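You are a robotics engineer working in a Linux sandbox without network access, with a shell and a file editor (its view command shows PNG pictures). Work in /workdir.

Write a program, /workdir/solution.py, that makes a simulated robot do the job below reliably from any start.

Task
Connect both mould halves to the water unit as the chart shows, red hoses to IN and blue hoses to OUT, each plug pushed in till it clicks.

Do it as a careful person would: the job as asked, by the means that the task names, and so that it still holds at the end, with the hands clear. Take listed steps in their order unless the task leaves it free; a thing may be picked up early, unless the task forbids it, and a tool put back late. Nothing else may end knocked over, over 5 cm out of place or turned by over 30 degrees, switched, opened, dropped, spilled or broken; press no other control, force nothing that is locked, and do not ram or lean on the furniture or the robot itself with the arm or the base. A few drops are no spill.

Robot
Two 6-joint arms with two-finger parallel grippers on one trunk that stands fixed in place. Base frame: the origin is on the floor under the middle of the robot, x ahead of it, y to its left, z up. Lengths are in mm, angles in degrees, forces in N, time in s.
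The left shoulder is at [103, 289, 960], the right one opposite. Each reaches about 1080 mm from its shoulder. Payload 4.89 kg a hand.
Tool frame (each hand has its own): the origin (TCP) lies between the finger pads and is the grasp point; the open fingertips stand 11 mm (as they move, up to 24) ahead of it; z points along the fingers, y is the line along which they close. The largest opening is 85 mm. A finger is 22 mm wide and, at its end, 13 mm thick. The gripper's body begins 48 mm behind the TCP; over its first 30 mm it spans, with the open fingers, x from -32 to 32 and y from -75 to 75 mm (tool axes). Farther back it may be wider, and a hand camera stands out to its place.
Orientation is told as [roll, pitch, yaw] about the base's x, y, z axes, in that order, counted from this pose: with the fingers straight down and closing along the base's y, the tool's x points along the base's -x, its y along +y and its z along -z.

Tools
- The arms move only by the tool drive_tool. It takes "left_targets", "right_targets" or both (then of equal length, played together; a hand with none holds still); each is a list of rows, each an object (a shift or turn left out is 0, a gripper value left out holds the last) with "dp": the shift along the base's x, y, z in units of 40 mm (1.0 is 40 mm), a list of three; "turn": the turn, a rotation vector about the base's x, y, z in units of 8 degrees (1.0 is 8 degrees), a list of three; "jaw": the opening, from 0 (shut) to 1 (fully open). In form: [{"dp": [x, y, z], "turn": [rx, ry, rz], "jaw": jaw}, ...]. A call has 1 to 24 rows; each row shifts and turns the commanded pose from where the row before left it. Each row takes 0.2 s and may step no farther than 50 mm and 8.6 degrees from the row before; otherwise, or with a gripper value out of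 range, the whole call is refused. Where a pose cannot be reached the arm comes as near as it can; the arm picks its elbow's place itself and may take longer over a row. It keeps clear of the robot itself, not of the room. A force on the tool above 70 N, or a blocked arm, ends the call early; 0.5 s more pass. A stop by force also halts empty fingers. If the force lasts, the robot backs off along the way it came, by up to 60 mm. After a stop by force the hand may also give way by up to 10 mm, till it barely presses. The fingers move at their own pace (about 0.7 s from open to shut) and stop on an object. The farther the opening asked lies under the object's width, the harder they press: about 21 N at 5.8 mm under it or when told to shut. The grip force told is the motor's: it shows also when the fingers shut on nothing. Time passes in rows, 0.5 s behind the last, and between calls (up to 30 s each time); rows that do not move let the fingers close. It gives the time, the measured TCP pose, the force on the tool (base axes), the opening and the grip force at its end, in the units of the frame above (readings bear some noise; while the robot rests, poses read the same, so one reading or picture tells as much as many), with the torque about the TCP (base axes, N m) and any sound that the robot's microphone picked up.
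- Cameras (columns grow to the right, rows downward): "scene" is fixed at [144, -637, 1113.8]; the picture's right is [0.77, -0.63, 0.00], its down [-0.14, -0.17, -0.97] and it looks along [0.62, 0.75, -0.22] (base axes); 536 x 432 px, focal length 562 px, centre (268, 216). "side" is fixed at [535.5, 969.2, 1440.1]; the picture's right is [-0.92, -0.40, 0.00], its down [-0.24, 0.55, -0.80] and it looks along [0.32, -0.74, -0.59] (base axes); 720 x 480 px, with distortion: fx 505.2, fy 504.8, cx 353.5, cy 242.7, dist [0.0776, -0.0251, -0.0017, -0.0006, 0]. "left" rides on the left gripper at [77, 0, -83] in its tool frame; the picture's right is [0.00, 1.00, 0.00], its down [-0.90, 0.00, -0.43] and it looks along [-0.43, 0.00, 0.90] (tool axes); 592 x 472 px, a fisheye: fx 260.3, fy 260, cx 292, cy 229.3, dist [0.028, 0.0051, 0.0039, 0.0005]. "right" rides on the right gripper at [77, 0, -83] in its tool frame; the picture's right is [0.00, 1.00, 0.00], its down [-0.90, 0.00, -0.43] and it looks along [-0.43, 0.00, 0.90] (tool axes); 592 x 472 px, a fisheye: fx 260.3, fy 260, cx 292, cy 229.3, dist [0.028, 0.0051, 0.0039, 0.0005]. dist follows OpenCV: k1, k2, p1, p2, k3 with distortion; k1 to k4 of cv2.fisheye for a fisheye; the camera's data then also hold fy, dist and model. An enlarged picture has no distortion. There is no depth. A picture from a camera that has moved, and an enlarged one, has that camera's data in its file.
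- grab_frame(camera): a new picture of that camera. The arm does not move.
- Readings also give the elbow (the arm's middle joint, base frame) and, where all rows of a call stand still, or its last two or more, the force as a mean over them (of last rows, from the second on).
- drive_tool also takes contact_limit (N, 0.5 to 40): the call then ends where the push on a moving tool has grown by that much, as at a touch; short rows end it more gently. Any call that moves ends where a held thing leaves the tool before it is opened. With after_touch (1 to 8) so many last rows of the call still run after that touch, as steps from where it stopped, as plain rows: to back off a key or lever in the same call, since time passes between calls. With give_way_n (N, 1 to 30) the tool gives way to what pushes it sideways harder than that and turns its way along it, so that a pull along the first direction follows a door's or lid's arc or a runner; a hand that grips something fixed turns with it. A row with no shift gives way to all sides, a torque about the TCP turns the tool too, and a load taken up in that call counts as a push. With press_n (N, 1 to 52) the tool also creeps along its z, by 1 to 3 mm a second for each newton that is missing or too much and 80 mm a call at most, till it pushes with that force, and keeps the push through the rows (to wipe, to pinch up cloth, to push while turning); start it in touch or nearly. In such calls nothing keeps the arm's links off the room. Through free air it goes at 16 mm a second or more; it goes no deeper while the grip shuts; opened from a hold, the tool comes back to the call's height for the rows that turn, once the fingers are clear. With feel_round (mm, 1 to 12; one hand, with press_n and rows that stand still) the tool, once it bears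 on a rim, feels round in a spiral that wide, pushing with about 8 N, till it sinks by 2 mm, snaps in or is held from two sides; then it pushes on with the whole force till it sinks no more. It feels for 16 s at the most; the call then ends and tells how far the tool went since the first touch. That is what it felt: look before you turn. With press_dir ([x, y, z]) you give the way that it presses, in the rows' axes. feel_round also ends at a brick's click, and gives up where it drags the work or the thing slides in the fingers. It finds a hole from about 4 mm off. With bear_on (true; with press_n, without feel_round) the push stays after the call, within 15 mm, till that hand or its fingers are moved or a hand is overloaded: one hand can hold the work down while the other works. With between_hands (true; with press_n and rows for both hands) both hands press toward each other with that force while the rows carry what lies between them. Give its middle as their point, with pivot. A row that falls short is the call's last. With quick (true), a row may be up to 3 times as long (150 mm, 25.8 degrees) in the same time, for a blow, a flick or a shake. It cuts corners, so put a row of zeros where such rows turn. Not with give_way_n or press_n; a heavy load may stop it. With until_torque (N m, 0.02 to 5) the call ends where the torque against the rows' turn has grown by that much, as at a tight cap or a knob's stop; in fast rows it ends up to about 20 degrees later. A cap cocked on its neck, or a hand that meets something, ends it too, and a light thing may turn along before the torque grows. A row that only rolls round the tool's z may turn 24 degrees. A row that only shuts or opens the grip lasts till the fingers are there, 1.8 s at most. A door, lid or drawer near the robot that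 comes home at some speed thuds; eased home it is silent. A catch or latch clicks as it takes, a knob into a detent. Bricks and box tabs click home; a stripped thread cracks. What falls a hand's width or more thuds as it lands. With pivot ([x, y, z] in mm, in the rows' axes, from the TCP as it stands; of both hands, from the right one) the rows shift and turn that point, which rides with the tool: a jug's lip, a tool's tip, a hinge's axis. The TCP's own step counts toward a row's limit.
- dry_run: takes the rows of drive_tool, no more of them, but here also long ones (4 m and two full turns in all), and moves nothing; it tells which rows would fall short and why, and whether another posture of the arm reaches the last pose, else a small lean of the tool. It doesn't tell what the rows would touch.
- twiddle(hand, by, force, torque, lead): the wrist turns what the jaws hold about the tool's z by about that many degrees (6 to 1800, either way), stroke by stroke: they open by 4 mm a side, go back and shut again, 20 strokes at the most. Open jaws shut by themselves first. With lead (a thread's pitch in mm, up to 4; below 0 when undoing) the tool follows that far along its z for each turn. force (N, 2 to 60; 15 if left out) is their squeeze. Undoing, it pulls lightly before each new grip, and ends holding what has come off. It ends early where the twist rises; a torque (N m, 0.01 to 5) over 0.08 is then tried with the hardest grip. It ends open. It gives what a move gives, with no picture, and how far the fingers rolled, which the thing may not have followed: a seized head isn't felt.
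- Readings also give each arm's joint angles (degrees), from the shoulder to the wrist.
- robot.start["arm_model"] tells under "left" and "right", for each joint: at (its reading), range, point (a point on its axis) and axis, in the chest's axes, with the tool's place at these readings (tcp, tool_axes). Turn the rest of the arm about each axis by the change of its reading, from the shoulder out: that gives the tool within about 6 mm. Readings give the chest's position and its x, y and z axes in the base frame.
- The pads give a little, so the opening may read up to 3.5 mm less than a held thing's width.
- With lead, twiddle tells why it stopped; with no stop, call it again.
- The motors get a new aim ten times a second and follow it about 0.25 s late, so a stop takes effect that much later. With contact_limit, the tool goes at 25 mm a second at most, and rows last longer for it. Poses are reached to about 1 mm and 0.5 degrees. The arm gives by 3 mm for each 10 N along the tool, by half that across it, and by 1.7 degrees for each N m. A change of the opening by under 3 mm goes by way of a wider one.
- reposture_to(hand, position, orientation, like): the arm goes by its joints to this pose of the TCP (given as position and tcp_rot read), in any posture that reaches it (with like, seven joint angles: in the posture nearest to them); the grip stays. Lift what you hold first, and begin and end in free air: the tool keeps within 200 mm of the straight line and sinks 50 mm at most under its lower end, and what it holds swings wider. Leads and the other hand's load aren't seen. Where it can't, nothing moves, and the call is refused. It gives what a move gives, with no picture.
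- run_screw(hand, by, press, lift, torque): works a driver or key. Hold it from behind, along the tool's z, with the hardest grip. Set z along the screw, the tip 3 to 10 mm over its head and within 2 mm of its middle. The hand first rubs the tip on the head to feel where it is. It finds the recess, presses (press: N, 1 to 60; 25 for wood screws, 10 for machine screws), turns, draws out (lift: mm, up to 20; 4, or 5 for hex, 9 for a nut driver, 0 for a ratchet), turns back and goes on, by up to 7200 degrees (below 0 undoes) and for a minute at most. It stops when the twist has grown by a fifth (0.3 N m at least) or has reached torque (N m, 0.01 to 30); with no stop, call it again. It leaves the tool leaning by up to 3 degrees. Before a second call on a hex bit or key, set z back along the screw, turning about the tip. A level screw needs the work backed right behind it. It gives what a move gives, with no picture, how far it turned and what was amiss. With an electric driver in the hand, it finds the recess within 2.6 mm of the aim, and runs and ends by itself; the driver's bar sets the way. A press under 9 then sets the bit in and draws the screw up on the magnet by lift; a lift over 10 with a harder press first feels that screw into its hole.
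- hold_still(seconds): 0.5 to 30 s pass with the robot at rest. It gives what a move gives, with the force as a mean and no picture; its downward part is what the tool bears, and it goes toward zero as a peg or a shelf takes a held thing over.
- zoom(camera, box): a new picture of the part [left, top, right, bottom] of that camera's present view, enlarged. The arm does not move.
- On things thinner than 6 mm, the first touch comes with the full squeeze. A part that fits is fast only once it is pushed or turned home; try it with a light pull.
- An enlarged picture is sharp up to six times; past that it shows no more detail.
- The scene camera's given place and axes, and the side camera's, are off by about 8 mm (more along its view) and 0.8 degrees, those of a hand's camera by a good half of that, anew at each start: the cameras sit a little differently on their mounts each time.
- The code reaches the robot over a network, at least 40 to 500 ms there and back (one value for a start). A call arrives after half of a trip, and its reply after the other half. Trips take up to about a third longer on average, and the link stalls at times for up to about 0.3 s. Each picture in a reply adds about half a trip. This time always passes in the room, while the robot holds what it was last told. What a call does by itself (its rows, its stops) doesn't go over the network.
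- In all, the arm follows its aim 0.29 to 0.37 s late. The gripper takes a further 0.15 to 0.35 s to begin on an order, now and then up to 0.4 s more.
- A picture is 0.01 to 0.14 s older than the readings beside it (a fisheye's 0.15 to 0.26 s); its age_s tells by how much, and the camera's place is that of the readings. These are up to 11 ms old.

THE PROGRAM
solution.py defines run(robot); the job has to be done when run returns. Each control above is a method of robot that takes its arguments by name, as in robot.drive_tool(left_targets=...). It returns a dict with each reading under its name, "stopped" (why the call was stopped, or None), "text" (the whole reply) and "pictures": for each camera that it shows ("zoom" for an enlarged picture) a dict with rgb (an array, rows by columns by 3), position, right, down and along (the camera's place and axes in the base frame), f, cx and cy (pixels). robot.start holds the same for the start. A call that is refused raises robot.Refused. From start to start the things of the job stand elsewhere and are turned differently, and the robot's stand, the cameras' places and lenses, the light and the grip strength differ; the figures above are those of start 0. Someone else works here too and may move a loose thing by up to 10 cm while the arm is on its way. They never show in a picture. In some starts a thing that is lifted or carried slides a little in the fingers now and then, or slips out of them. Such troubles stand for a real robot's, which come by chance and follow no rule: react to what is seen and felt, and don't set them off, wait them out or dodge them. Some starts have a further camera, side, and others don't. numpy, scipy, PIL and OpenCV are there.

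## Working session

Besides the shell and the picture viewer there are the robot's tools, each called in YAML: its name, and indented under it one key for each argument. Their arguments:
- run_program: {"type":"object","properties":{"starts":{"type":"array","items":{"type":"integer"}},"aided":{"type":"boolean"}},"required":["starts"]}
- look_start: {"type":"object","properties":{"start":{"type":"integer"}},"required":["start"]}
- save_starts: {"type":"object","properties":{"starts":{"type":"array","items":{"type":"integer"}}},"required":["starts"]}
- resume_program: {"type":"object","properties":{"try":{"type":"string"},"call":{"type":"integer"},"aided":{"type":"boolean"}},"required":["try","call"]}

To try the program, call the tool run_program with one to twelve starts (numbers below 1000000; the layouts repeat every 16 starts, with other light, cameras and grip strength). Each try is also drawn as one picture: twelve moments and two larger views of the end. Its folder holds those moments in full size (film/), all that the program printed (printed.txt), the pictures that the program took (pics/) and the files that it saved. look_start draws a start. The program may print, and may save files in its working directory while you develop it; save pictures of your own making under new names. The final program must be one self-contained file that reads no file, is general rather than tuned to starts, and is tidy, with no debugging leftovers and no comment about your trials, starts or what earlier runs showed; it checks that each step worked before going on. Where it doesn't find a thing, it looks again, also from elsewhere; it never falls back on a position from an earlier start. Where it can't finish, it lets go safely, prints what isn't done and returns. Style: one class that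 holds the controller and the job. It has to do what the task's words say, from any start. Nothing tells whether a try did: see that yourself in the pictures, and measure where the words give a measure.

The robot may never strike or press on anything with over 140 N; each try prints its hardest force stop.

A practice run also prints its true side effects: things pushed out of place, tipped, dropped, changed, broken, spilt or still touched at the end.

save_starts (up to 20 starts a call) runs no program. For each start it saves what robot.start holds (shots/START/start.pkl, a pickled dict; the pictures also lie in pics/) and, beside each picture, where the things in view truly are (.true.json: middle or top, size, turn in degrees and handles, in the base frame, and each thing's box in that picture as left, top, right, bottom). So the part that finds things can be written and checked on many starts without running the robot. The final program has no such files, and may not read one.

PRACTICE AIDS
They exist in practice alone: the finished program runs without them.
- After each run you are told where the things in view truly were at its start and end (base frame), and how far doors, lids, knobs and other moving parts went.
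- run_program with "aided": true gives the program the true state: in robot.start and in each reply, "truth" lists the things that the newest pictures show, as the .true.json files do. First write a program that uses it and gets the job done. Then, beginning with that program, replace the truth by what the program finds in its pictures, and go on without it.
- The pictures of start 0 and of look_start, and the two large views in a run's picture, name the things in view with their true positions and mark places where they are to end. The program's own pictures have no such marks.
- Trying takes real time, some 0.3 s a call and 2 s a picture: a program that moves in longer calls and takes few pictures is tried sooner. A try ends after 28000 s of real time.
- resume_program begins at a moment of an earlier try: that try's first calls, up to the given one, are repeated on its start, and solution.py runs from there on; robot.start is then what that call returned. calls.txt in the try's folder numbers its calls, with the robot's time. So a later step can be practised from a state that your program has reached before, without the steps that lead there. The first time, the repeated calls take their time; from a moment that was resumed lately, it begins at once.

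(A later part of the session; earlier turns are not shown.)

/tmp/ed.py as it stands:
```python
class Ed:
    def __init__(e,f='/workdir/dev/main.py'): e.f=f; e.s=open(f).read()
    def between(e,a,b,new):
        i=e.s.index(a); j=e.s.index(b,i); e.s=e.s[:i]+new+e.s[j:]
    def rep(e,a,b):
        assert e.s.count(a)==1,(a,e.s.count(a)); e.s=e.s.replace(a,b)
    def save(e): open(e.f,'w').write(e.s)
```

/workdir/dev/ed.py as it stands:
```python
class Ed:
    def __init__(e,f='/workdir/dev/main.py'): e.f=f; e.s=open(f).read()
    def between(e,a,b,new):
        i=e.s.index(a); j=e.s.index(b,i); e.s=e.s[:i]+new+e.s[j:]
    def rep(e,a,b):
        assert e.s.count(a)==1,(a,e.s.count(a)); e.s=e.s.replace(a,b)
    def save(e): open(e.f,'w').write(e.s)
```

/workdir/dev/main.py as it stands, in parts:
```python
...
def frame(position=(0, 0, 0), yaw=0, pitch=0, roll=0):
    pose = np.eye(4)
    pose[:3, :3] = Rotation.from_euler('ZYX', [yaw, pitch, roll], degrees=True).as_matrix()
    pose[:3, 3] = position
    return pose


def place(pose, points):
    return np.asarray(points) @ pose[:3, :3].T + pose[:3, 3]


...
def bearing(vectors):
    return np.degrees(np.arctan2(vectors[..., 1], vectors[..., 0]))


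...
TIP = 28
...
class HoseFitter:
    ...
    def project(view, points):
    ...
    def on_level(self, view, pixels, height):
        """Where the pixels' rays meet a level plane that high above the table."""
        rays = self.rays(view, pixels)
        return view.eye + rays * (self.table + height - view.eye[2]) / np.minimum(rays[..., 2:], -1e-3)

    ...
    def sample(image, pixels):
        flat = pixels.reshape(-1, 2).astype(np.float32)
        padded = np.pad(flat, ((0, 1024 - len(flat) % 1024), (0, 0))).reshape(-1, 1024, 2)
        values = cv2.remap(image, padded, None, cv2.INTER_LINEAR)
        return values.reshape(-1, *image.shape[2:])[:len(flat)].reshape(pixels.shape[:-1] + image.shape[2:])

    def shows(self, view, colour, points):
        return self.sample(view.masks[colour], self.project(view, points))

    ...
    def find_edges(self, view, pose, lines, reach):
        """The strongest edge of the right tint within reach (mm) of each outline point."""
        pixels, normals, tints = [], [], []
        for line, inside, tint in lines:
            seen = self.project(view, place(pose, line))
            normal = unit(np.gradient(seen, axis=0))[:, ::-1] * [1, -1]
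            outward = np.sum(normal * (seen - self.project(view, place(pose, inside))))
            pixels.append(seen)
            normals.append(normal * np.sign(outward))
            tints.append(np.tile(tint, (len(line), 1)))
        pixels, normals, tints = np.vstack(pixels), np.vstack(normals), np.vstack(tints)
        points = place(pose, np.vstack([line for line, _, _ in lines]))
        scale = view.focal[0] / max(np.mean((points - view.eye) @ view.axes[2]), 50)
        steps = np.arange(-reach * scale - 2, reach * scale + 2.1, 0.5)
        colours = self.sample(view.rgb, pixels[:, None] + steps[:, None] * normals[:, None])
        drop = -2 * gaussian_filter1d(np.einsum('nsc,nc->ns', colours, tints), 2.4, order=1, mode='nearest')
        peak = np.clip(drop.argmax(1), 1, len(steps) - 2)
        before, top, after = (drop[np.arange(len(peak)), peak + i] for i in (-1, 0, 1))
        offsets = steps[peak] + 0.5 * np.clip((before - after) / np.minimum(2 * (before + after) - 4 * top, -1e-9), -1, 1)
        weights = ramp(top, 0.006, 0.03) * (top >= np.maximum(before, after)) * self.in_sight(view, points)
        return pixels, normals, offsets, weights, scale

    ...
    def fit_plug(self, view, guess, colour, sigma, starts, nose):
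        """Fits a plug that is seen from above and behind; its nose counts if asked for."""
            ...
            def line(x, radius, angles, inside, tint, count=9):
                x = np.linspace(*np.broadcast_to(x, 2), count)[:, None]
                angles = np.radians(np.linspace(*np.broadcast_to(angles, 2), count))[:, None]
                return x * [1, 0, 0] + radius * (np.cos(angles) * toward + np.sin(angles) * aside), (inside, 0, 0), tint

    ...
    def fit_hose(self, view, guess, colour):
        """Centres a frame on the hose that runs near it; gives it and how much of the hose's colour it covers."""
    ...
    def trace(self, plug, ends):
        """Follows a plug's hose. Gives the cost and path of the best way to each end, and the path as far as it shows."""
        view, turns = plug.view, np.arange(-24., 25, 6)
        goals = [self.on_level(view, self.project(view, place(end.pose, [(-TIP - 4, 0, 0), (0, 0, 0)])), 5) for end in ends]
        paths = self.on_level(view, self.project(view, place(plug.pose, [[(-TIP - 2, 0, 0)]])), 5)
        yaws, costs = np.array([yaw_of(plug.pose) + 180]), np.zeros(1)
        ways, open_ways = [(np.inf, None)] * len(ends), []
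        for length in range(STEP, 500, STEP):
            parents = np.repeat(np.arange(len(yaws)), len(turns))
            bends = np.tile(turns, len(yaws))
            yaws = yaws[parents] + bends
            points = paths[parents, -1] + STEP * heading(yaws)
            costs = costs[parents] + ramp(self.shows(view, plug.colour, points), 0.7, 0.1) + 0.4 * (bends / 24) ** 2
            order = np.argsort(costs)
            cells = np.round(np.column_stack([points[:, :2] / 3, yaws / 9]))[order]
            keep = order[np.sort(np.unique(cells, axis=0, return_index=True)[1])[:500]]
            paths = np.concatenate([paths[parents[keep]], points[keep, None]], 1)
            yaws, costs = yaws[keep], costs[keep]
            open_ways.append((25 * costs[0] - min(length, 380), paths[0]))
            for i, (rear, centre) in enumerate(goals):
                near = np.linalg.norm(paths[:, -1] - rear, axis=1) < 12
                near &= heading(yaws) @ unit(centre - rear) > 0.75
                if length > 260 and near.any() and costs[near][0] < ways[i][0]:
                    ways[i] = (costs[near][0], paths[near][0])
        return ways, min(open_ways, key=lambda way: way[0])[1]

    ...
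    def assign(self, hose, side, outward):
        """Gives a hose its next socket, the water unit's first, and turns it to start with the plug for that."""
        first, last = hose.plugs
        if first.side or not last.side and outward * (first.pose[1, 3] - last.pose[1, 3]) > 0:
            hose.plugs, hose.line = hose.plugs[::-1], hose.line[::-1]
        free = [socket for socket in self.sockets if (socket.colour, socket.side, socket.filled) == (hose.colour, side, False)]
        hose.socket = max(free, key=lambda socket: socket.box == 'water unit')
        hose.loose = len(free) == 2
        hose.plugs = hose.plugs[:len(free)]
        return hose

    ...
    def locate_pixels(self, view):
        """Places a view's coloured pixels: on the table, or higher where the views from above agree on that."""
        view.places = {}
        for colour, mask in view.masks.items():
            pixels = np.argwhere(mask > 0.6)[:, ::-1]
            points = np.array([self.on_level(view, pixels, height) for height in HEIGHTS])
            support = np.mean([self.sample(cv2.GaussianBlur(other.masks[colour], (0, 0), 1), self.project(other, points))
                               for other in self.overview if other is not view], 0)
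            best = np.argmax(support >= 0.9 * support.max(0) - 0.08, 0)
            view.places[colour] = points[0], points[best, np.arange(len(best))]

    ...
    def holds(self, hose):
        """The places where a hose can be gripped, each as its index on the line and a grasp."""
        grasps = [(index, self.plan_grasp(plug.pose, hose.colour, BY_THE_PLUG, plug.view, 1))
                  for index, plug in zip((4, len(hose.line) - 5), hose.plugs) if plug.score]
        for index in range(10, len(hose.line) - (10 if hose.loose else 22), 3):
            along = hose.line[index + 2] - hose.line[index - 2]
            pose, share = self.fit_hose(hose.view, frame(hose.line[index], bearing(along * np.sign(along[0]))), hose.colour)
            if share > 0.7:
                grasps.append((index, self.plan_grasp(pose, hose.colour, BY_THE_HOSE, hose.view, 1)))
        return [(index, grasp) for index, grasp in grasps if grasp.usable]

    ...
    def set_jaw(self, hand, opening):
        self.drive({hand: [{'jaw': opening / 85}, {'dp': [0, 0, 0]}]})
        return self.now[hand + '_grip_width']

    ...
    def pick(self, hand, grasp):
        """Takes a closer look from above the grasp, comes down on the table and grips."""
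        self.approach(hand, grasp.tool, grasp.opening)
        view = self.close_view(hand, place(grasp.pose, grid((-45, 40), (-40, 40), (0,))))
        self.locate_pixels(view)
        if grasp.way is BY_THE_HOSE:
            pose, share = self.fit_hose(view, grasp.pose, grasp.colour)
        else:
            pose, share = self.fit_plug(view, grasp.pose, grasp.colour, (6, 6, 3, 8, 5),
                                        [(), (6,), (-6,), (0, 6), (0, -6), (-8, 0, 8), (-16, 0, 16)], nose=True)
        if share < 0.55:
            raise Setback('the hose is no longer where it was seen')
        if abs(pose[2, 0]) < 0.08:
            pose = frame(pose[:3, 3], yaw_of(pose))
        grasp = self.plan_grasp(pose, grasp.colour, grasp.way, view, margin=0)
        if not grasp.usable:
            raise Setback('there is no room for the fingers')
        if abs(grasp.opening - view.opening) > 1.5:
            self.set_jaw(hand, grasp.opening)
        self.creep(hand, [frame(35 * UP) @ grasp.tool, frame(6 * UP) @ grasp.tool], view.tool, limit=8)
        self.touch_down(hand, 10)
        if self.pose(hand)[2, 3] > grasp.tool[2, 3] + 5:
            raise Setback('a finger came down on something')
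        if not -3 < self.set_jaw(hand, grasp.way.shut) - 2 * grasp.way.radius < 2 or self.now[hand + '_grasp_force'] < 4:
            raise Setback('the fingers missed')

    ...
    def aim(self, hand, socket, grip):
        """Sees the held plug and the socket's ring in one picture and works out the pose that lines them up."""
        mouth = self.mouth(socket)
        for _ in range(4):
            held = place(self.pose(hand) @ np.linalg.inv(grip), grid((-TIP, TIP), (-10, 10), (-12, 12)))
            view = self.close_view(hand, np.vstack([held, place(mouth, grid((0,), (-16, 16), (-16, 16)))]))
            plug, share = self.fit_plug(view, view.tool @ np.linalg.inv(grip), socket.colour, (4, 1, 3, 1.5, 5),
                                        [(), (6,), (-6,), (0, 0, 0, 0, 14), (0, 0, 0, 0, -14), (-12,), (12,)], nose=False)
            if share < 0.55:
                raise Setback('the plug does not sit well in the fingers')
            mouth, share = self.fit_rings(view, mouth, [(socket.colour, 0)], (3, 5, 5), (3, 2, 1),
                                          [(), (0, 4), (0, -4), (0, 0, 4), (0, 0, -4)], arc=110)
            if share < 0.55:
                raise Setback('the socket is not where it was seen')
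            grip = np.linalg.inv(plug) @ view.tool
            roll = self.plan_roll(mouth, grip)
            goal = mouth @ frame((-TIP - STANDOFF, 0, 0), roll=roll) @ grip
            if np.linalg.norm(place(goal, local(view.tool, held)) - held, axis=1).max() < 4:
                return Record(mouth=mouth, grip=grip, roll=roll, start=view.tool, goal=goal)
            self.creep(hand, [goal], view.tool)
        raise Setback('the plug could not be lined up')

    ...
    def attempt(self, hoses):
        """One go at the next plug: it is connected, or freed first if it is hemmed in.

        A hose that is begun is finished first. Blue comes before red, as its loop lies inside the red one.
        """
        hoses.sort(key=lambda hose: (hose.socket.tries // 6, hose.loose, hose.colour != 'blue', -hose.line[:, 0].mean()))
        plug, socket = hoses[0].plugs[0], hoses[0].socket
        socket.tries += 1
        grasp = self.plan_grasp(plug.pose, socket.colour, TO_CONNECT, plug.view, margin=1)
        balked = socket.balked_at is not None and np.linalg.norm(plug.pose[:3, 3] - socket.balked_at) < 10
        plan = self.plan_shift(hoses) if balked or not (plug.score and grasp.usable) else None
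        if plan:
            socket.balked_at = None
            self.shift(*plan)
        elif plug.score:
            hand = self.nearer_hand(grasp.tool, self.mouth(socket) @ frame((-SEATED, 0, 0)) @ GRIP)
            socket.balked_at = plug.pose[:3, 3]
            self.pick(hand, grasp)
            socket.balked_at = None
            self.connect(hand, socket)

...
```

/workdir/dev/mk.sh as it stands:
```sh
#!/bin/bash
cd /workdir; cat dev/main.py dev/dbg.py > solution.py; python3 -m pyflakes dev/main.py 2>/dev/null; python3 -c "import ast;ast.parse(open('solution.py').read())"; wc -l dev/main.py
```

```bash
cd /workdir/dev; python3 - <<'E'
from ed import Ed
e=Ed()
e.rep("""        offsets = steps[peak] + 0.5 * np.clip((before - after) / np.minimum(2 * (before + after) - 4 * top, -1e-9), -1, 1)
""","""        curve = np.minimum(2 * (before + after) - 4 * top, -1e-9)
        offsets = steps[peak] + 0.5 * np.clip((before - after) / curve, -1, 1)
""")
e.rep('''        """Follows a plug's hose. Gives the cost and path of the best way to each end, and the path as far as it shows."""
''','''        """Follows a plug's hose. Gives the best way to each end (cost and path), and the path as far as it shows."""
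''')
e.rep("""        goals = [self.on_level(view, self.project(view, place(end.pose, [(-TIP - 4, 0, 0), (0, 0, 0)])), 5) for end in ends]
""","""        goals = [self.on_level(view, self.project(view, place(end.pose, [(-TIP - 4, 0, 0), (0, 0, 0)])), 5)
                 for end in ends]
""")
e.rep("""        free = [socket for socket in self.sockets if (socket.colour, socket.side, socket.filled) == (hose.colour, side, False)]
""","""        free = [socket for socket in self.sockets
                if socket.colour == hose.colour and socket.side == side and not socket.filled]
""")
e.rep("""            support = np.mean([self.sample(cv2.GaussianBlur(other.masks[colour], (0, 0), 1), self.project(other, points))
                               for other in self.overview if other is not view], 0)
""","""            support = np.mean([self.sample(cv2.GaussianBlur(other.masks[colour], (0, 0), 1),
                                           self.project(other, points))
                               for other in self.overview if other is not view], 0)
""")
e.rep("""            pose, share = self.fit_hose(hose.view, frame(hose.line[index], bearing(along * np.sign(along[0]))), hose.colour)
""","""            guess = frame(hose.line[index], bearing(along * np.sign(along[0])))
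            pose, share = self.fit_hose(hose.view, guess, hose.colour)
""")
e.rep("""        if not -3 < self.set_jaw(hand, grasp.way.shut) - 2 * grasp.way.radius < 2 or self.now[hand + '_grasp_force'] < 4:
""","""        excess = self.set_jaw(hand, grasp.way.shut) - 2 * grasp.way.radius
        if not -3 < excess < 2 or self.now[hand + '_grasp_force'] < 4:
""")
e.rep("""            plug, share = self.fit_plug(view, view.tool @ np.linalg.inv(grip), socket.colour, (4, 1, 3, 1.5, 5),
                                        [(), (6,), (-6,), (0, 0, 0, 0, 14), (0, 0, 0, 0, -14), (-12,), (12,)], nose=False)
""","""            slips = [(), (6,), (-6,), (0, 0, 0, 0, 14), (0, 0, 0, 0, -14), (-12,), (12,)]
            plug, share = self.fit_plug(view, view.tool @ np.linalg.inv(grip), socket.colour, (4, 1, 3, 1.5, 5),
                                        slips, nose=False)
""")
e.rep("""        hoses.sort(key=lambda hose: (hose.socket.tries // 6, hose.loose, hose.colour != 'blue', -hose.line[:, 0].mean()))
""","""        hoses.sort(key=lambda hose: (hose.socket.tries // 6, hose.loose, hose.colour != 'blue',
                                     -hose.line[:, 0].mean()))
""")
e.save()
E
./mk.sh; awk 'length>120{print FILENAME": "FNR": "length}' main.py; cp main.py main_019.py
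```

```text
1082 dev/main.py
```

run_program:
  starts: [48,49,50,51,52,53,55,56,58,61,62,63]
  aided: true

```text
start 48: the program ran to its end; ended at 552 s after 187 calls; force stops 0; side effects: none; picture: runs/019_start48/film.png
truly, at the start (base frame, mm): red hose middle [629.0, 321.0, 745.0]; red hose plug middle [699.0, 127.0, 749.0], turned -138.0 degrees; red hose plug middle [673.0, 522.0, 749.0], turned -34.0 degrees; blue hose middle [771.0, 367.0, 745.0]; blue hose plug middle [811.0, 194.0, 749.0], turned -145.0 degrees; blue hose plug middle [831.0, 535.0, 749.0], turned -41.0 degrees; red hose middle [724.0, -90.0, 745.0]; red hose plug middle [781.0, 108.0, 749.0], turned -38.0 degrees; red hose plug middle [780.0, -288.0, 749.0], turned -142.0 degrees; blue hose middle [781.0, -81.0, 745.0]; blue hose plug middle [818.0, 94.0, 749.0], turned -34.0 degrees; blue hose plug middle [844.0, -247.0, 749.0], turned -138.0 degrees
truly, at the end (base frame, mm): red hose middle [737.0, 275.0, 759.0]; red hose plug middle [851.0, 167.0, 772.0], turned -90.0 degrees; red hose plug middle [833.0, 386.0, 772.0], turned -93.0 degrees; blue hose middle [740.0, 269.0, 766.0]; blue hose plug middle [851.0, 220.0, 772.0], turned -88.0 degrees; blue hose plug middle [831.0, 326.0, 772.0], turned -94.0 degrees; red hose middle [753.0, 9.0, 759.0]; red hose plug middle [851.0, 113.0, 772.0], turned -90.0 degrees; red hose plug middle [871.0, -92.0, 772.0], turned -92.0 degrees; blue hose middle [760.0, 10.0, 766.0]; blue hose plug middle [851.0, 59.0, 772.0], turned -92.0 degrees; blue hose plug middle [873.0, -32.0, 772.0], turned -90.0 degrees; mould half middle [930.0, 377.0, 780.0], turned -92.0 degrees; mould half middle [968.0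, -90.0, 780.0], turned -92.0 degrees; water unit middle [948.0, 140.0, 805.0], turned -90.0 degrees; hose chart middle [1157.0, 423.0, 873.0], turned -90.0 degrees
Trying again, as there is no room for the fingers
moved; shift; shift; All eight plugs are clicked in.
t=552 pics=55 tries=11

start 49: the program ran to its end; ended at 695 s after 235 calls; force stops 0; side effects: none; picture: runs/019_start49/film.png
truly, at the start (base frame, mm): red hose middle [622.0, 305.0, 745.0]; red hose plug middle [682.0, 108.0, 749.0], turned -141.0 degrees; red hose plug middle [675.0, 504.0, 749.0], turned -37.0 degrees; blue hose middle [759.0, 380.0, 745.0]; blue hose plug middle [808.0, 208.0, 749.0], turned -143.0 degrees; blue hose plug middle [811.0, 550.0, 749.0], turned -39.0 degrees; red hose middle [719.0, -155.0, 745.0]; red hose plug middle [744.0, 49.0, 749.0], turned -29.0 degrees; red hose plug middle [806.0, -342.0, 749.0], turned -133.0 degrees; blue hose middle [750.0, -51.0, 748.0]; blue hose plug middle [798.0, 122.0, 749.0], turned -37.0 degrees; blue hose plug middle [800.0, -220.0, 749.0], turned -142.0 degrees
truly, at the end (base frame, mm): red hose middle [729.0, 274.0, 765.0]; red hose plug middle [851.0, 167.0, 772.0], turned -90.0 degrees; red hose plug middle [817.0, 388.0, 772.0], turned -95.0 degrees; blue hose middle [732.0, 268.0, 762.0]; blue hose plug middle [851.0, 220.0, 772.0], turned -89.0 degrees; blue hose plug middle [812.0, 328.0, 772.0], turned -96.0 degrees; red hose middle [753.0, 12.0, 760.0]; red hose plug middle [851.0, 113.0, 772.0], turned -90.0 degrees; red hose plug middle [872.0, -92.0, 772.0], turned -97.0 degrees; blue hose middle [764.0, 5.0, 768.0]; blue hose plug middle [851.0, 59.0, 772.0], turned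 -92.0 degrees; blue hose plug middle [880.0, -33.0, 772.0], turned -96.0 degrees; mould half middle [913.0, 375.0, 780.0], turned -95.0 degrees; mould half middle [969.0, -99.0, 780.0], turned -97.0 degrees; water unit middle [948.0, 140.0, 805.0], turned -90.0 degrees; hose chart middle [1164.0, 447.0, 873.0], turned -94.0 degrees
Trying again, as the hand met something or lost the plug
Trying again, as the hand met something or lost the plug
shift; Trying again, as the hand met something or lost the plug
shift; Trying again, as there is no room for the fingers
shift; All eight plugs are clicked in.
t=694 pics=74 tries=14

start 50: the program ran to its end; ended at 588 s after 192 calls; force stops 0; side effects: none; picture: runs/019_start50/film.png
truly, at the start (base frame, mm): red hose middle [682.0, 312.0, 745.0]; red hose plug middle [711.0, 108.0, 749.0], turned -150.0 degrees; red hose plug middle [765.0, 500.0, 749.0], turned -46.0 degrees; blue hose middle [767.0, 320.0, 745.0]; blue hose plug middle [798.0, 145.0, 749.0], turned -148.0 degrees; blue hose plug middle [835.0, 484.0, 749.0], turned -44.0 degrees; red hose middle [699.0, -168.0, 745.0]; red hose plug middle [752.0, 31.0, 749.0], turned -37.0 degrees; red hose plug middle [759.0, -365.0, 749.0], turned -141.0 degrees; blue hose middle [781.0, -170.0, 745.0]; blue hose plug middle [824.0, 3.0, 749.0], turned -36.0 degrees; blue hose plug middle [837.0, -339.0, 749.0], turned -140.0 degrees
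truly, at the end (base frame, mm): red hose middle [724.0, 212.0, 760.0]; red hose plug middle [851.0, 117.0, 771.0], turned -90.0 degrees; red hose plug middle [810.0, 322.0, 771.0], turned -90.0 degrees; blue hose middle [730.0, 206.0, 768.0]; blue hose plug middle [851.0, 170.0, 772.0], turned -87.0 degrees; blue hose plug middle [811.0, 263.0, 772.0], turned -91.0 degrees; red hose middle [727.0, -40.0, 761.0]; red hose plug middle [851.0, 63.0, 772.0], turned -90.0 degrees; red hose plug middle [813.0, -154.0, 772.0], turned -89.0 degrees; blue hose middle [731.0, -33.0, 767.0]; blue hose plug middle [851.0, 9.0, 772.0], turned -92.0 degrees; blue hose plug middle [813.0, -95.0, 772.0], turned -89.0 degrees; mould half middle [908.0, 318.0, 780.0], turned -90.0 degrees; mould half middle [910.0, -149.0, 780.0], turned -90.0 degrees; water unit middle [948.0, 90.0, 805.0], turned -90.0 degrees; hose chart middle [1150.0, 437.0, 873.0], turned -87.0 degrees
shift; shift; All eight plugs are clicked in.
t=587 pics=55 tries=10

start 51: the program ran to its end; ended at 486 s after 166 calls; force stops 0; side effects: none; picture: runs/019_start51/film.png
truly, at the start (base frame, mm): red hose middle [702.0, 408.0, 745.0]; red hose plug middle [745.0, 206.0, 749.0], turned -146.0 degrees; red hose plug middle [773.0, 601.0, 749.0], turned -42.0 degrees; blue hose middle [791.0, 429.0, 745.0]; blue hose plug middle [820.0, 253.0, 749.0], turned -149.0 degrees; blue hose plug middle [861.0, 592.0, 749.0], turned -45.0 degrees; red hose middle [658.0, -111.0, 745.0]; red hose plug middle [683.0, 94.0, 749.0], turned -29.0 degrees; red hose plug middle [745.0, -297.0, 749.0], turned -133.0 degrees; blue hose middle [762.0, -131.0, 745.0]; blue hose plug middle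 [801.0, 43.0, 749.0], turned -34.0 degrees; blue hose plug middle [824.0, -298.0, 749.0], turned -138.0 degrees
truly, at the end (base frame, mm): red hose middle [751.0, 280.0, 758.0]; red hose plug middle [851.0, 167.0, 772.0], turned -90.0 degrees; red hose plug middle [860.0, 393.0, 771.0], turned -89.0 degrees; blue hose middle [755.0, 278.0, 766.0]; blue hose plug middle [851.0, 220.0, 772.0], turned -88.0 degrees; blue hose plug middle [861.0, 334.0, 772.0], turned -91.0 degrees; red hose middle [763.0, 27.0, 760.0]; red hose plug middle [851.0, 113.0, 772.0], turned -91.0 degrees; red hose plug middle [892.0, -75.0, 772.0], turned -117.0 degrees; blue hose middle [789.0, 17.0, 760.0]; blue hose plug middle [851.0, 59.0, 772.0], turned -92.0 degrees; blue hose plug middle [917.0, -21.0, 771.0], turned -113.0 degrees; mould half middle [957.0, 390.0, 780.0], turned -89.0 degrees; mould half middle [980.0, -116.0, 780.0], turned -118.0 degrees; water unit middle [948.0, 140.0, 805.0], turned -90.0 degrees; hose chart middle [1175.0, 430.0, 873.0], turned -92.0 degrees
shift; All eight plugs are clicked in.
t=486 pics=47 tries=9

start 52: the program ran to its end; ended at 493 s after 159 calls; force stops 0; side effects: none; picture: runs/019_start52/film.png
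truly, at the start (base frame, mm): red hose middle [642.0, 356.0, 745.0]; red hose plug middle [653.0, 150.0, 749.0], turned -155.0 degrees; red hose plug middle [743.0, 536.0, 749.0], turned -51.0 degrees; blue hose middle [804.0, 387.0, 745.0]; blue hose plug middle [829.0, 209.0, 749.0], turned -150.0 degrees; blue hose plug middle [875.0, 548.0, 749.0], turned -46.0 degrees; red hose middle [667.0, -93.0, 745.0]; red hose plug middle [737.0, 101.0, 749.0], turned -42.0 degrees; red hose plug middle [710.0, -294.0, 749.0], turned -146.0 degrees; blue hose middle [795.0, -100.0, 745.0]; blue hose plug middle [825.0, 75.0, 749.0], turned -31.0 degrees; blue hose plug middle [865.0, -264.0, 749.0], turned -135.0 degrees
truly, at the end (base frame, mm): red hose middle [731.0, 251.0, 758.0]; red hose plug middle [872.0, 166.0, 772.0], turned -90.0 degrees; red hose plug middle [800.0, 370.0, 771.0], turned -84.0 degrees; blue hose middle [740.0, 251.0, 767.0]; blue hose plug middle [872.0, 219.0, 772.0], turned -88.0 degrees; blue hose plug middle [806.0, 311.0, 772.0], turned -86.0 degrees; red hose middle [762.0, 8.0, 760.0]; red hose plug middle [872.0, 112.0, 772.0], turned -90.0 degrees; red hose plug middle [866.0, -100.0, 772.0], turned -91.0 degrees; blue hose middle [767.0, 12.0, 766.0]; blue hose plug middle [872.0, 58.0, 772.0], turned -92.0 degrees; blue hose plug middle [867.0, -40.0, 772.0], turned -90.0 degrees; mould half middle [897.0, 375.0, 780.0], turned -84.0 degrees; mould half middle [963.0, -97.0, 780.0], turned -91.0 degrees; water unit middle [969.0, 138.0, 805.0], turned -90.0 degrees; hose chart middle [1136.0, 509.0, 873.0], turned -90.0 degrees
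shift; All eight plugs are clicked in.
t=492 pics=45 tries=9

start 53: the program ran to its end; ended at 560 s after 201 calls; force stops 0; side effects: none; picture: runs/019_start53/film.png
truly, at the start (base frame, mm): red hose middle [651.0, 293.0, 745.0]; red hose plug middle [693.0, 91.0, 749.0], turned -146.0 degrees; red hose plug middle [721.0, 486.0, 749.0], turned -42.0 degrees; blue hose middle [767.0, 341.0, 745.0]; blue hose plug middle [814.0, 169.0, 749.0], turned -143.0 degrees; blue hose plug middle [821.0, 511.0, 749.0], turned -39.0 degrees; red hose middle [727.0, -145.0, 745.0]; red hose plug middle [783.0, 53.0, 749.0], turned -38.0 degrees; red hose plug middle [783.0, -343.0, 749.0], turned -142.0 degrees; blue hose middle [768.0, -145.0, 745.0]; blue hose plug middle [818.0, 26.0, 749.0], turned -38.0 degrees; blue hose plug middle [818.0, -316.0, 749.0], turned -142.0 degrees
truly, at the end (base frame, mm): red hose middle [733.0, 215.0, 760.0]; red hose plug middle [851.0, 117.0, 772.0], turned -90.0 degrees; red hose plug middle [830.0, 325.0, 772.0], turned -89.0 degrees; blue hose middle [740.0, 211.0, 768.0]; blue hose plug middle [851.0, 170.0, 772.0], turned -88.0 degrees; blue hose plug middle [832.0, 266.0, 772.0], turned -89.0 degrees; red hose middle [716.0, -29.0, 761.0]; red hose plug middle [851.0, 63.0, 772.0], turned -90.0 degrees; red hose plug middle [795.0, -141.0, 772.0], turned -91.0 degrees; blue hose middle [723.0, -21.0, 767.0]; blue hose plug middle [851.0, 9.0, 772.0], turned -93.0 degrees; blue hose plug middle [795.0, -82.0, 772.0], turned -89.0 degrees; mould half middle [892.0, -138.0, 780.0], turned -91.0 degrees; mould half middle [927.0, 323.0, 780.0], turned -88.0 degrees; water unit middle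 [948.0, 90.0, 805.0], turned -90.0 degrees; hose chart middle [1175.0, 344.0, 873.0], turned -89.0 degrees
shift; shift; shift; All eight plugs are clicked in.
t=560 pics=56 tries=11

start 55: the program ran to its end; ended at 513 s after 177 calls; force stops 0; side effects: none; picture: runs/019_start55/film.png
truly, at the start (base frame, mm): red hose middle [653.0, 303.0, 745.0]; red hose plug middle [712.0, 106.0, 749.0], turned -141.0 degrees; red hose plug middle [709.0, 502.0, 749.0], turned -37.0 degrees; blue hose middle [804.0, 392.0, 745.0]; blue hose plug middle [815.0, 214.0, 749.0], turned -155.0 degrees; blue hose plug middle [890.0, 547.0, 749.0], turned -51.0 degrees; red hose middle [643.0, -8.0, 747.0]; red hose plug middle [692.0, 192.0, 750.0], turned -37.0 degrees; red hose plug middle [710.0, -203.0, 749.0], turned -140.0 degrees; blue hose middle [767.0, -115.0, 745.0]; blue hose plug middle [817.0, 56.0, 749.0], turned -38.0 degrees; blue hose plug middle [818.0, -285.0, 749.0], turned -142.0 degrees
truly, at the end (base frame, mm): red hose middle [732.0, 260.0, 758.0]; red hose plug middle [851.0, 167.0, 772.0], turned -90.0 degrees; red hose plug middle [830.0, 371.0, 771.0], turned -84.0 degrees; blue hose middle [742.0, 257.0, 766.0]; blue hose plug middle [851.0, 220.0, 772.0], turned -88.0 degrees; blue hose plug middle [836.0, 312.0, 772.0], turned -85.0 degrees; red hose middle [759.0, 0.0, 759.0]; red hose plug middle [851.0, 113.0, 772.0], turned -90.0 degrees; red hose plug middle [878.0, -106.0, 772.0], turned -91.0 degrees; blue hose middle [764.0, 2.0, 765.0]; blue hose plug middle [851.0, 59.0, 772.0], turned -91.0 degrees; blue hose plug middle [879.0, -46.0, 772.0], turned -90.0 degrees; mould half middle [927.0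, 377.0, 780.0], turned -83.0 degrees; mould half middle [975.0, -103.0, 780.0], turned -91.0 degrees; water unit middle [948.0, 140.0, 805.0], turned -90.0 degrees; hose chart middle [1171.0, 398.0, 873.0], turned -88.0 degrees
shift; shift; All eight plugs are clicked in.
t=513 pics=50 tries=10

start 56: the program ran to its end; ended at 569 s after 181 calls; force stops 0; side effects: none; picture: runs/019_start56/film.png
truly, at the start (base frame, mm): red hose middle [727.0, 375.0, 745.0]; red hose plug middle [784.0, 177.0, 749.0], turned -142.0 degrees; red hose plug middle [784.0, 573.0, 749.0], turned -38.0 degrees; blue hose middle [768.0, 375.0, 745.0]; blue hose plug middle [818.0, 204.0, 749.0], turned -142.0 degrees; blue hose plug middle [818.0, 546.0, 749.0], turned -38.0 degrees; red hose middle [644.0, 18.0, 745.0]; red hose plug middle [691.0, 219.0, 749.0], turned -35.0 degrees; red hose plug middle [711.0, -176.0, 749.0], turned -139.0 degrees; blue hose middle [754.0, -130.0, 745.0]; blue hose plug middle [816.0, 36.0, 749.0], turned -42.0 degrees; blue hose plug middle [791.0, -305.0, 749.0], turned -146.0 degrees
truly, at the end (base frame, mm): red hose middle [732.0, 259.0, 759.0]; red hose plug middle [851.0, 167.0, 772.0], turned -90.0 degrees; red hose plug middle [830.0, 372.0, 772.0], turned -81.0 degrees; blue hose middle [743.0, 257.0, 767.0]; blue hose plug middle [851.0, 220.0, 772.0], turned -88.0 degrees; blue hose plug middle [840.0, 313.0, 772.0], turned -82.0 degrees; red hose middle [757.0, 10.0, 758.0]; red hose plug middle [851.0, 113.0, 772.0], turned -90.0 degrees; red hose plug middle [878.0, -96.0, 771.0], turned -98.0 degrees; blue hose middle [768.0, 8.0, 764.0]; blue hose plug middle [851.0, 59.0, 772.0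], turned -92.0 degrees; blue hose plug middle [887.0, -38.0, 772.0], turned -96.0 degrees; mould half middle [927.0, 383.0, 780.0], turned -81.0 degrees; mould half middle [975.0, -106.0, 780.0], turned -99.0 degrees; water unit middle [948.0, 140.0, 805.0], turned -90.0 degrees; hose chart middle [1159.0, 426.0, 873.0], turned -90.0 degrees
shift; All eight plugs are clicked in.
t=567 pics=59 tries=9

start 58: the program ran to its end; ended at 502 s after 145 calls; force stops 0; side effects: none; picture: runs/019_start58/film.png
truly, at the start (base frame, mm): red hose middle [639.0, 442.0, 745.0]; red hose plug middle [652.0, 237.0, 749.0], turned -154.0 degrees; red hose plug middle [736.0, 624.0, 749.0], turned -50.0 degrees; blue hose middle [831.0, 506.0, 745.0]; blue hose plug middle [826.0, 328.0, 749.0], turned -160.0 degrees; blue hose plug middle [932.0, 653.0, 749.0], turned -56.0 degrees; red hose middle [690.0, 59.0, 745.0]; red hose plug middle [766.0, 251.0, 749.0], turned -43.0 degrees; red hose plug middle [728.0, -144.0, 749.0], turned -147.0 degrees; blue hose middle [782.0, -9.0, 745.0]; blue hose plug middle [817.0, 165.0, 749.0], turned -33.0 degrees; blue hose plug middle [847.0, -175.0, 749.0], turned -137.0 degrees
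truly, at the end (base frame, mm): red hose middle [745.0, 372.0, 759.0]; red hose plug middle [851.0, 267.0, 772.0], turned -90.0 degrees; red hose plug middle [853.0, 485.0, 772.0], turned -85.0 degrees; blue hose middle [753.0, 371.0, 765.0]; blue hose plug middle [851.0, 320.0, 772.0], turned -88.0 degrees; blue hose plug middle [858.0, 426.0, 772.0], turned -87.0 degrees; red hose middle [740.0, 115.0, 760.0]; red hose plug middle [851.0, 213.0, 772.0], turned -90.0 degrees; red hose plug middle [847.0, 10.0, 772.0], turned -94.0 degrees; blue hose middle [749.0, 117.0, 765.0]; blue hose plug middle [851.0, 159.0, 772.0], turned -92.0 degrees; blue hose plug middle [851.0, 70.0, 772.0], turned -92.0 degrees; mould half middle [945.0, 8.0, 780.0], turned -94.0 degrees; mould half middle [950.0, 489.0, 780.0], turned -85.0 degrees; water unit middle [948.0, 240.0, 805.0], turned -90.0 degrees
All eight plugs are clicked in.
t=500 pics=41 tries=8

start 61: the program ran to its end; ended at 510 s after 171 calls; force stops 0; side effects: none; picture: runs/019_start61/film.png
truly, at the start (base frame, mm): red hose middle [616.0, 337.0, 745.0]; red hose plug middle [647.0, 133.0, 749.0], turned -149.0 degrees; red hose plug middle [698.0, 526.0, 749.0], turned -46.0 degrees; blue hose middle [760.0, 387.0, 745.0]; blue hose plug middle [801.0, 214.0, 749.0], turned -145.0 degrees; blue hose plug middle [819.0, 555.0, 749.0], turned -41.0 degrees; red hose middle [845.0, -208.0, 745.0]; red hose plug middle [839.0, -2.0, 749.0], turned -21.0 degrees; red hose plug middle [957.0, -381.0, 749.0], turned -125.0 degrees; blue hose middle [717.0, -62.0, 745.0]; blue hose plug middle [714.0, 116.0, 749.0], turned -21.0 degrees; blue hose plug middle [816.0, -211.0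, 749.0], turned -125.0 degrees
truly, at the end (base frame, mm): red hose middle [742.0, 258.0, 758.0]; red hose plug middle [864.0, 167.0, 772.0], turned -90.0 degrees; red hose plug middle [835.0, 372.0, 771.0], turned -81.0 degrees; blue hose middle [753.0, 255.0, 765.0]; blue hose plug middle [865.0, 220.0, 772.0], turned -88.0 degrees; blue hose plug middle [844.0, 313.0, 772.0], turned -83.0 degrees; red hose middle [775.0, 13.0, 759.0]; red hose plug middle [864.0, 113.0, 772.0], turned -91.0 degrees; red hose plug middle [898.0, -92.0, 772.0], turned -97.0 degrees; blue hose middle [784.0, 7.0, 766.0]; blue hose plug middle [863.0, 59.0, 772.0], turned -92.0 degrees; blue hose plug middle [906.0, -33.0, 772.0], turned -95.0 degrees; mould half middle [932.0, 382.0, 780.0], turned -81.0 degrees; mould half middle [995.0, -100.0, 780.0], turned -98.0 degrees; water unit middle [961.0, 139.0, 805.0], turned -91.0 degrees; hose chart middle [1170.0, 464.0, 873.0], turned -93.0 degrees
shift; All eight plugs are clicked in.
t=509 pics=48 tries=9

start 62: the program ran to its end; ended at 537 s after 170 calls; force stops 0; side effects: none; picture: runs/019_start62/film.png
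truly, at the start (base frame, mm): red hose middle [695.0, 390.0, 745.0]; red hose plug middle [738.0, 188.0, 749.0], turned -146.0 degrees; red hose plug middle [765.0, 583.0, 749.0], turned -42.0 degrees; blue hose middle [768.0, 375.0, 745.0]; blue hose plug middle [818.0, 204.0, 749.0], turned -142.0 degrees; blue hose plug middle [818.0, 546.0, 749.0], turned -38.0 degrees; red hose middle [705.0, -123.0, 745.0]; red hose plug middle [747.0, 79.0, 749.0], turned -34.0 degrees; red hose plug middle [777.0, -316.0, 749.0], turned -138.0 degrees; blue hose middle [774.0, -128.0, 745.0]; blue hose plug middle [810.0, 46.0, 749.0], turned -33.0 degrees; blue hose plug middle [838.0, -294.0, 749.0], turned -137.0 degrees; mould half middle [952.0, 375.0, 780.0], turned -82.0 degrees
truly, at the end (base frame, mm): red hose middle [745.0, 254.0, 759.0]; red hose plug middle [848.0, 149.0, 772.0], turned -90.0 degrees; red hose plug middle [855.0, 368.0, 772.0], turned -83.0 degrees; blue hose middle [754.0, 254.0, 763.0]; blue hose plug middle [848.0, 203.0, 772.0], turned -88.0 degrees; blue hose plug middle [862.0, 309.0, 772.0], turned -84.0 degrees; red hose middle [757.0, -12.0, 758.0]; red hose plug middle [848.0, 95.0, 772.0], turned -90.0 degrees; red hose plug middle [879.0, -108.0, 772.0], turned -90.0 degrees; blue hose middle [762.0, -11.0, 766.0]; blue hose plug middle [848.0, 42.0, 772.0], turned -92.0 degrees; blue hose plug middle [879.0, -49.0, 772.0], turned -89.0 degrees; mould half middle [952.0, 375.0, 780.0], turned -82.0 degrees; mould half middle [976.0, -104.0, 780.0], turned -90.0 degrees; water unit middle [945.0, 123.0, 805.0], turned -90.0 degrees
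shift; Trying again, as there is no room for the fingers
shift; All eight plugs are clicked in.
t=535 pics=51 tries=10

start 63: the program ran to its end; ended at 500 s after 181 calls; force stops 0; side effects: none; picture: runs/019_start63/film.png
truly, at the start (base frame, mm): red hose middle [621.0, 202.0, 746.0]; red hose plug middle [643.0, -4.0, 750.0], turned -153.0 degrees; red hose plug middle [707.0, 389.0, 749.0], turned -47.0 degrees; blue hose middle [763.0, 327.0, 745.0]; blue hose plug middle [806.0, 154.0, 749.0], turned -144.0 degrees; blue hose plug middle [820.0, 496.0, 749.0], turned -40.0 degrees; red hose middle [635.0, -40.0, 745.0]; red hose plug middle [711.0, 151.0, 749.0], turned -44.0 degrees; red hose plug middle [671.0, -243.0, 749.0], turned -148.0 degrees; blue hose middle [765.0, -96.0, 745.0]; blue hose plug middle [817.0, 75.0, 749.0], turned -38.0 degrees; blue hose plug middle [814.0, -267.0, 749.0], turned -142.0 degrees; mould half middle [919.0, 336.0, 780.0], turned -86.0 degrees
truly, at the end (base frame, mm): red hose middle [731.0, 217.0, 759.0]; red hose plug middle [853.0, 122.0, 772.0], turned -88.0 degrees; red hose plug middle [822.0, 333.0, 772.0], turned -85.0 degrees; blue hose middle [742.0, 203.0, 775.0]; blue hose plug middle [850.0, 175.0, 772.0], turned -85.0 degrees; blue hose plug middle [826.0, 274.0, 772.0], turned -87.0 degrees; red hose middle [751.0, -46.0, 756.0]; red hose plug middle [855.0, 68.0, 771.0], turned -87.0 degrees; red hose plug middle [857.0, -153.0, 771.0], turned -88.0 degrees; blue hose middle [754.0, -42.0, 765.0]; blue hose plug middle [857.0, 14.0, 772.0], turned -89.0 degrees; blue hose plug middle [855.0, -94.0, 772.0], turned -86.0 degrees; mould half middle [919.0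, 336.0, 780.0], turned -86.0 degrees; mould half middle [954.0, -145.0, 780.0], turned -88.0 degrees; water unit middle [951.0, 99.0, 805.0], turned -88.0 degrees; hose chart middle [1169.0, 441.0, 873.0], turned -87.0 degrees
shift; Trying again, as there is no room for the fingers
shift; All eight plugs are clicked in.
t=500 pics=55 tries=10
```

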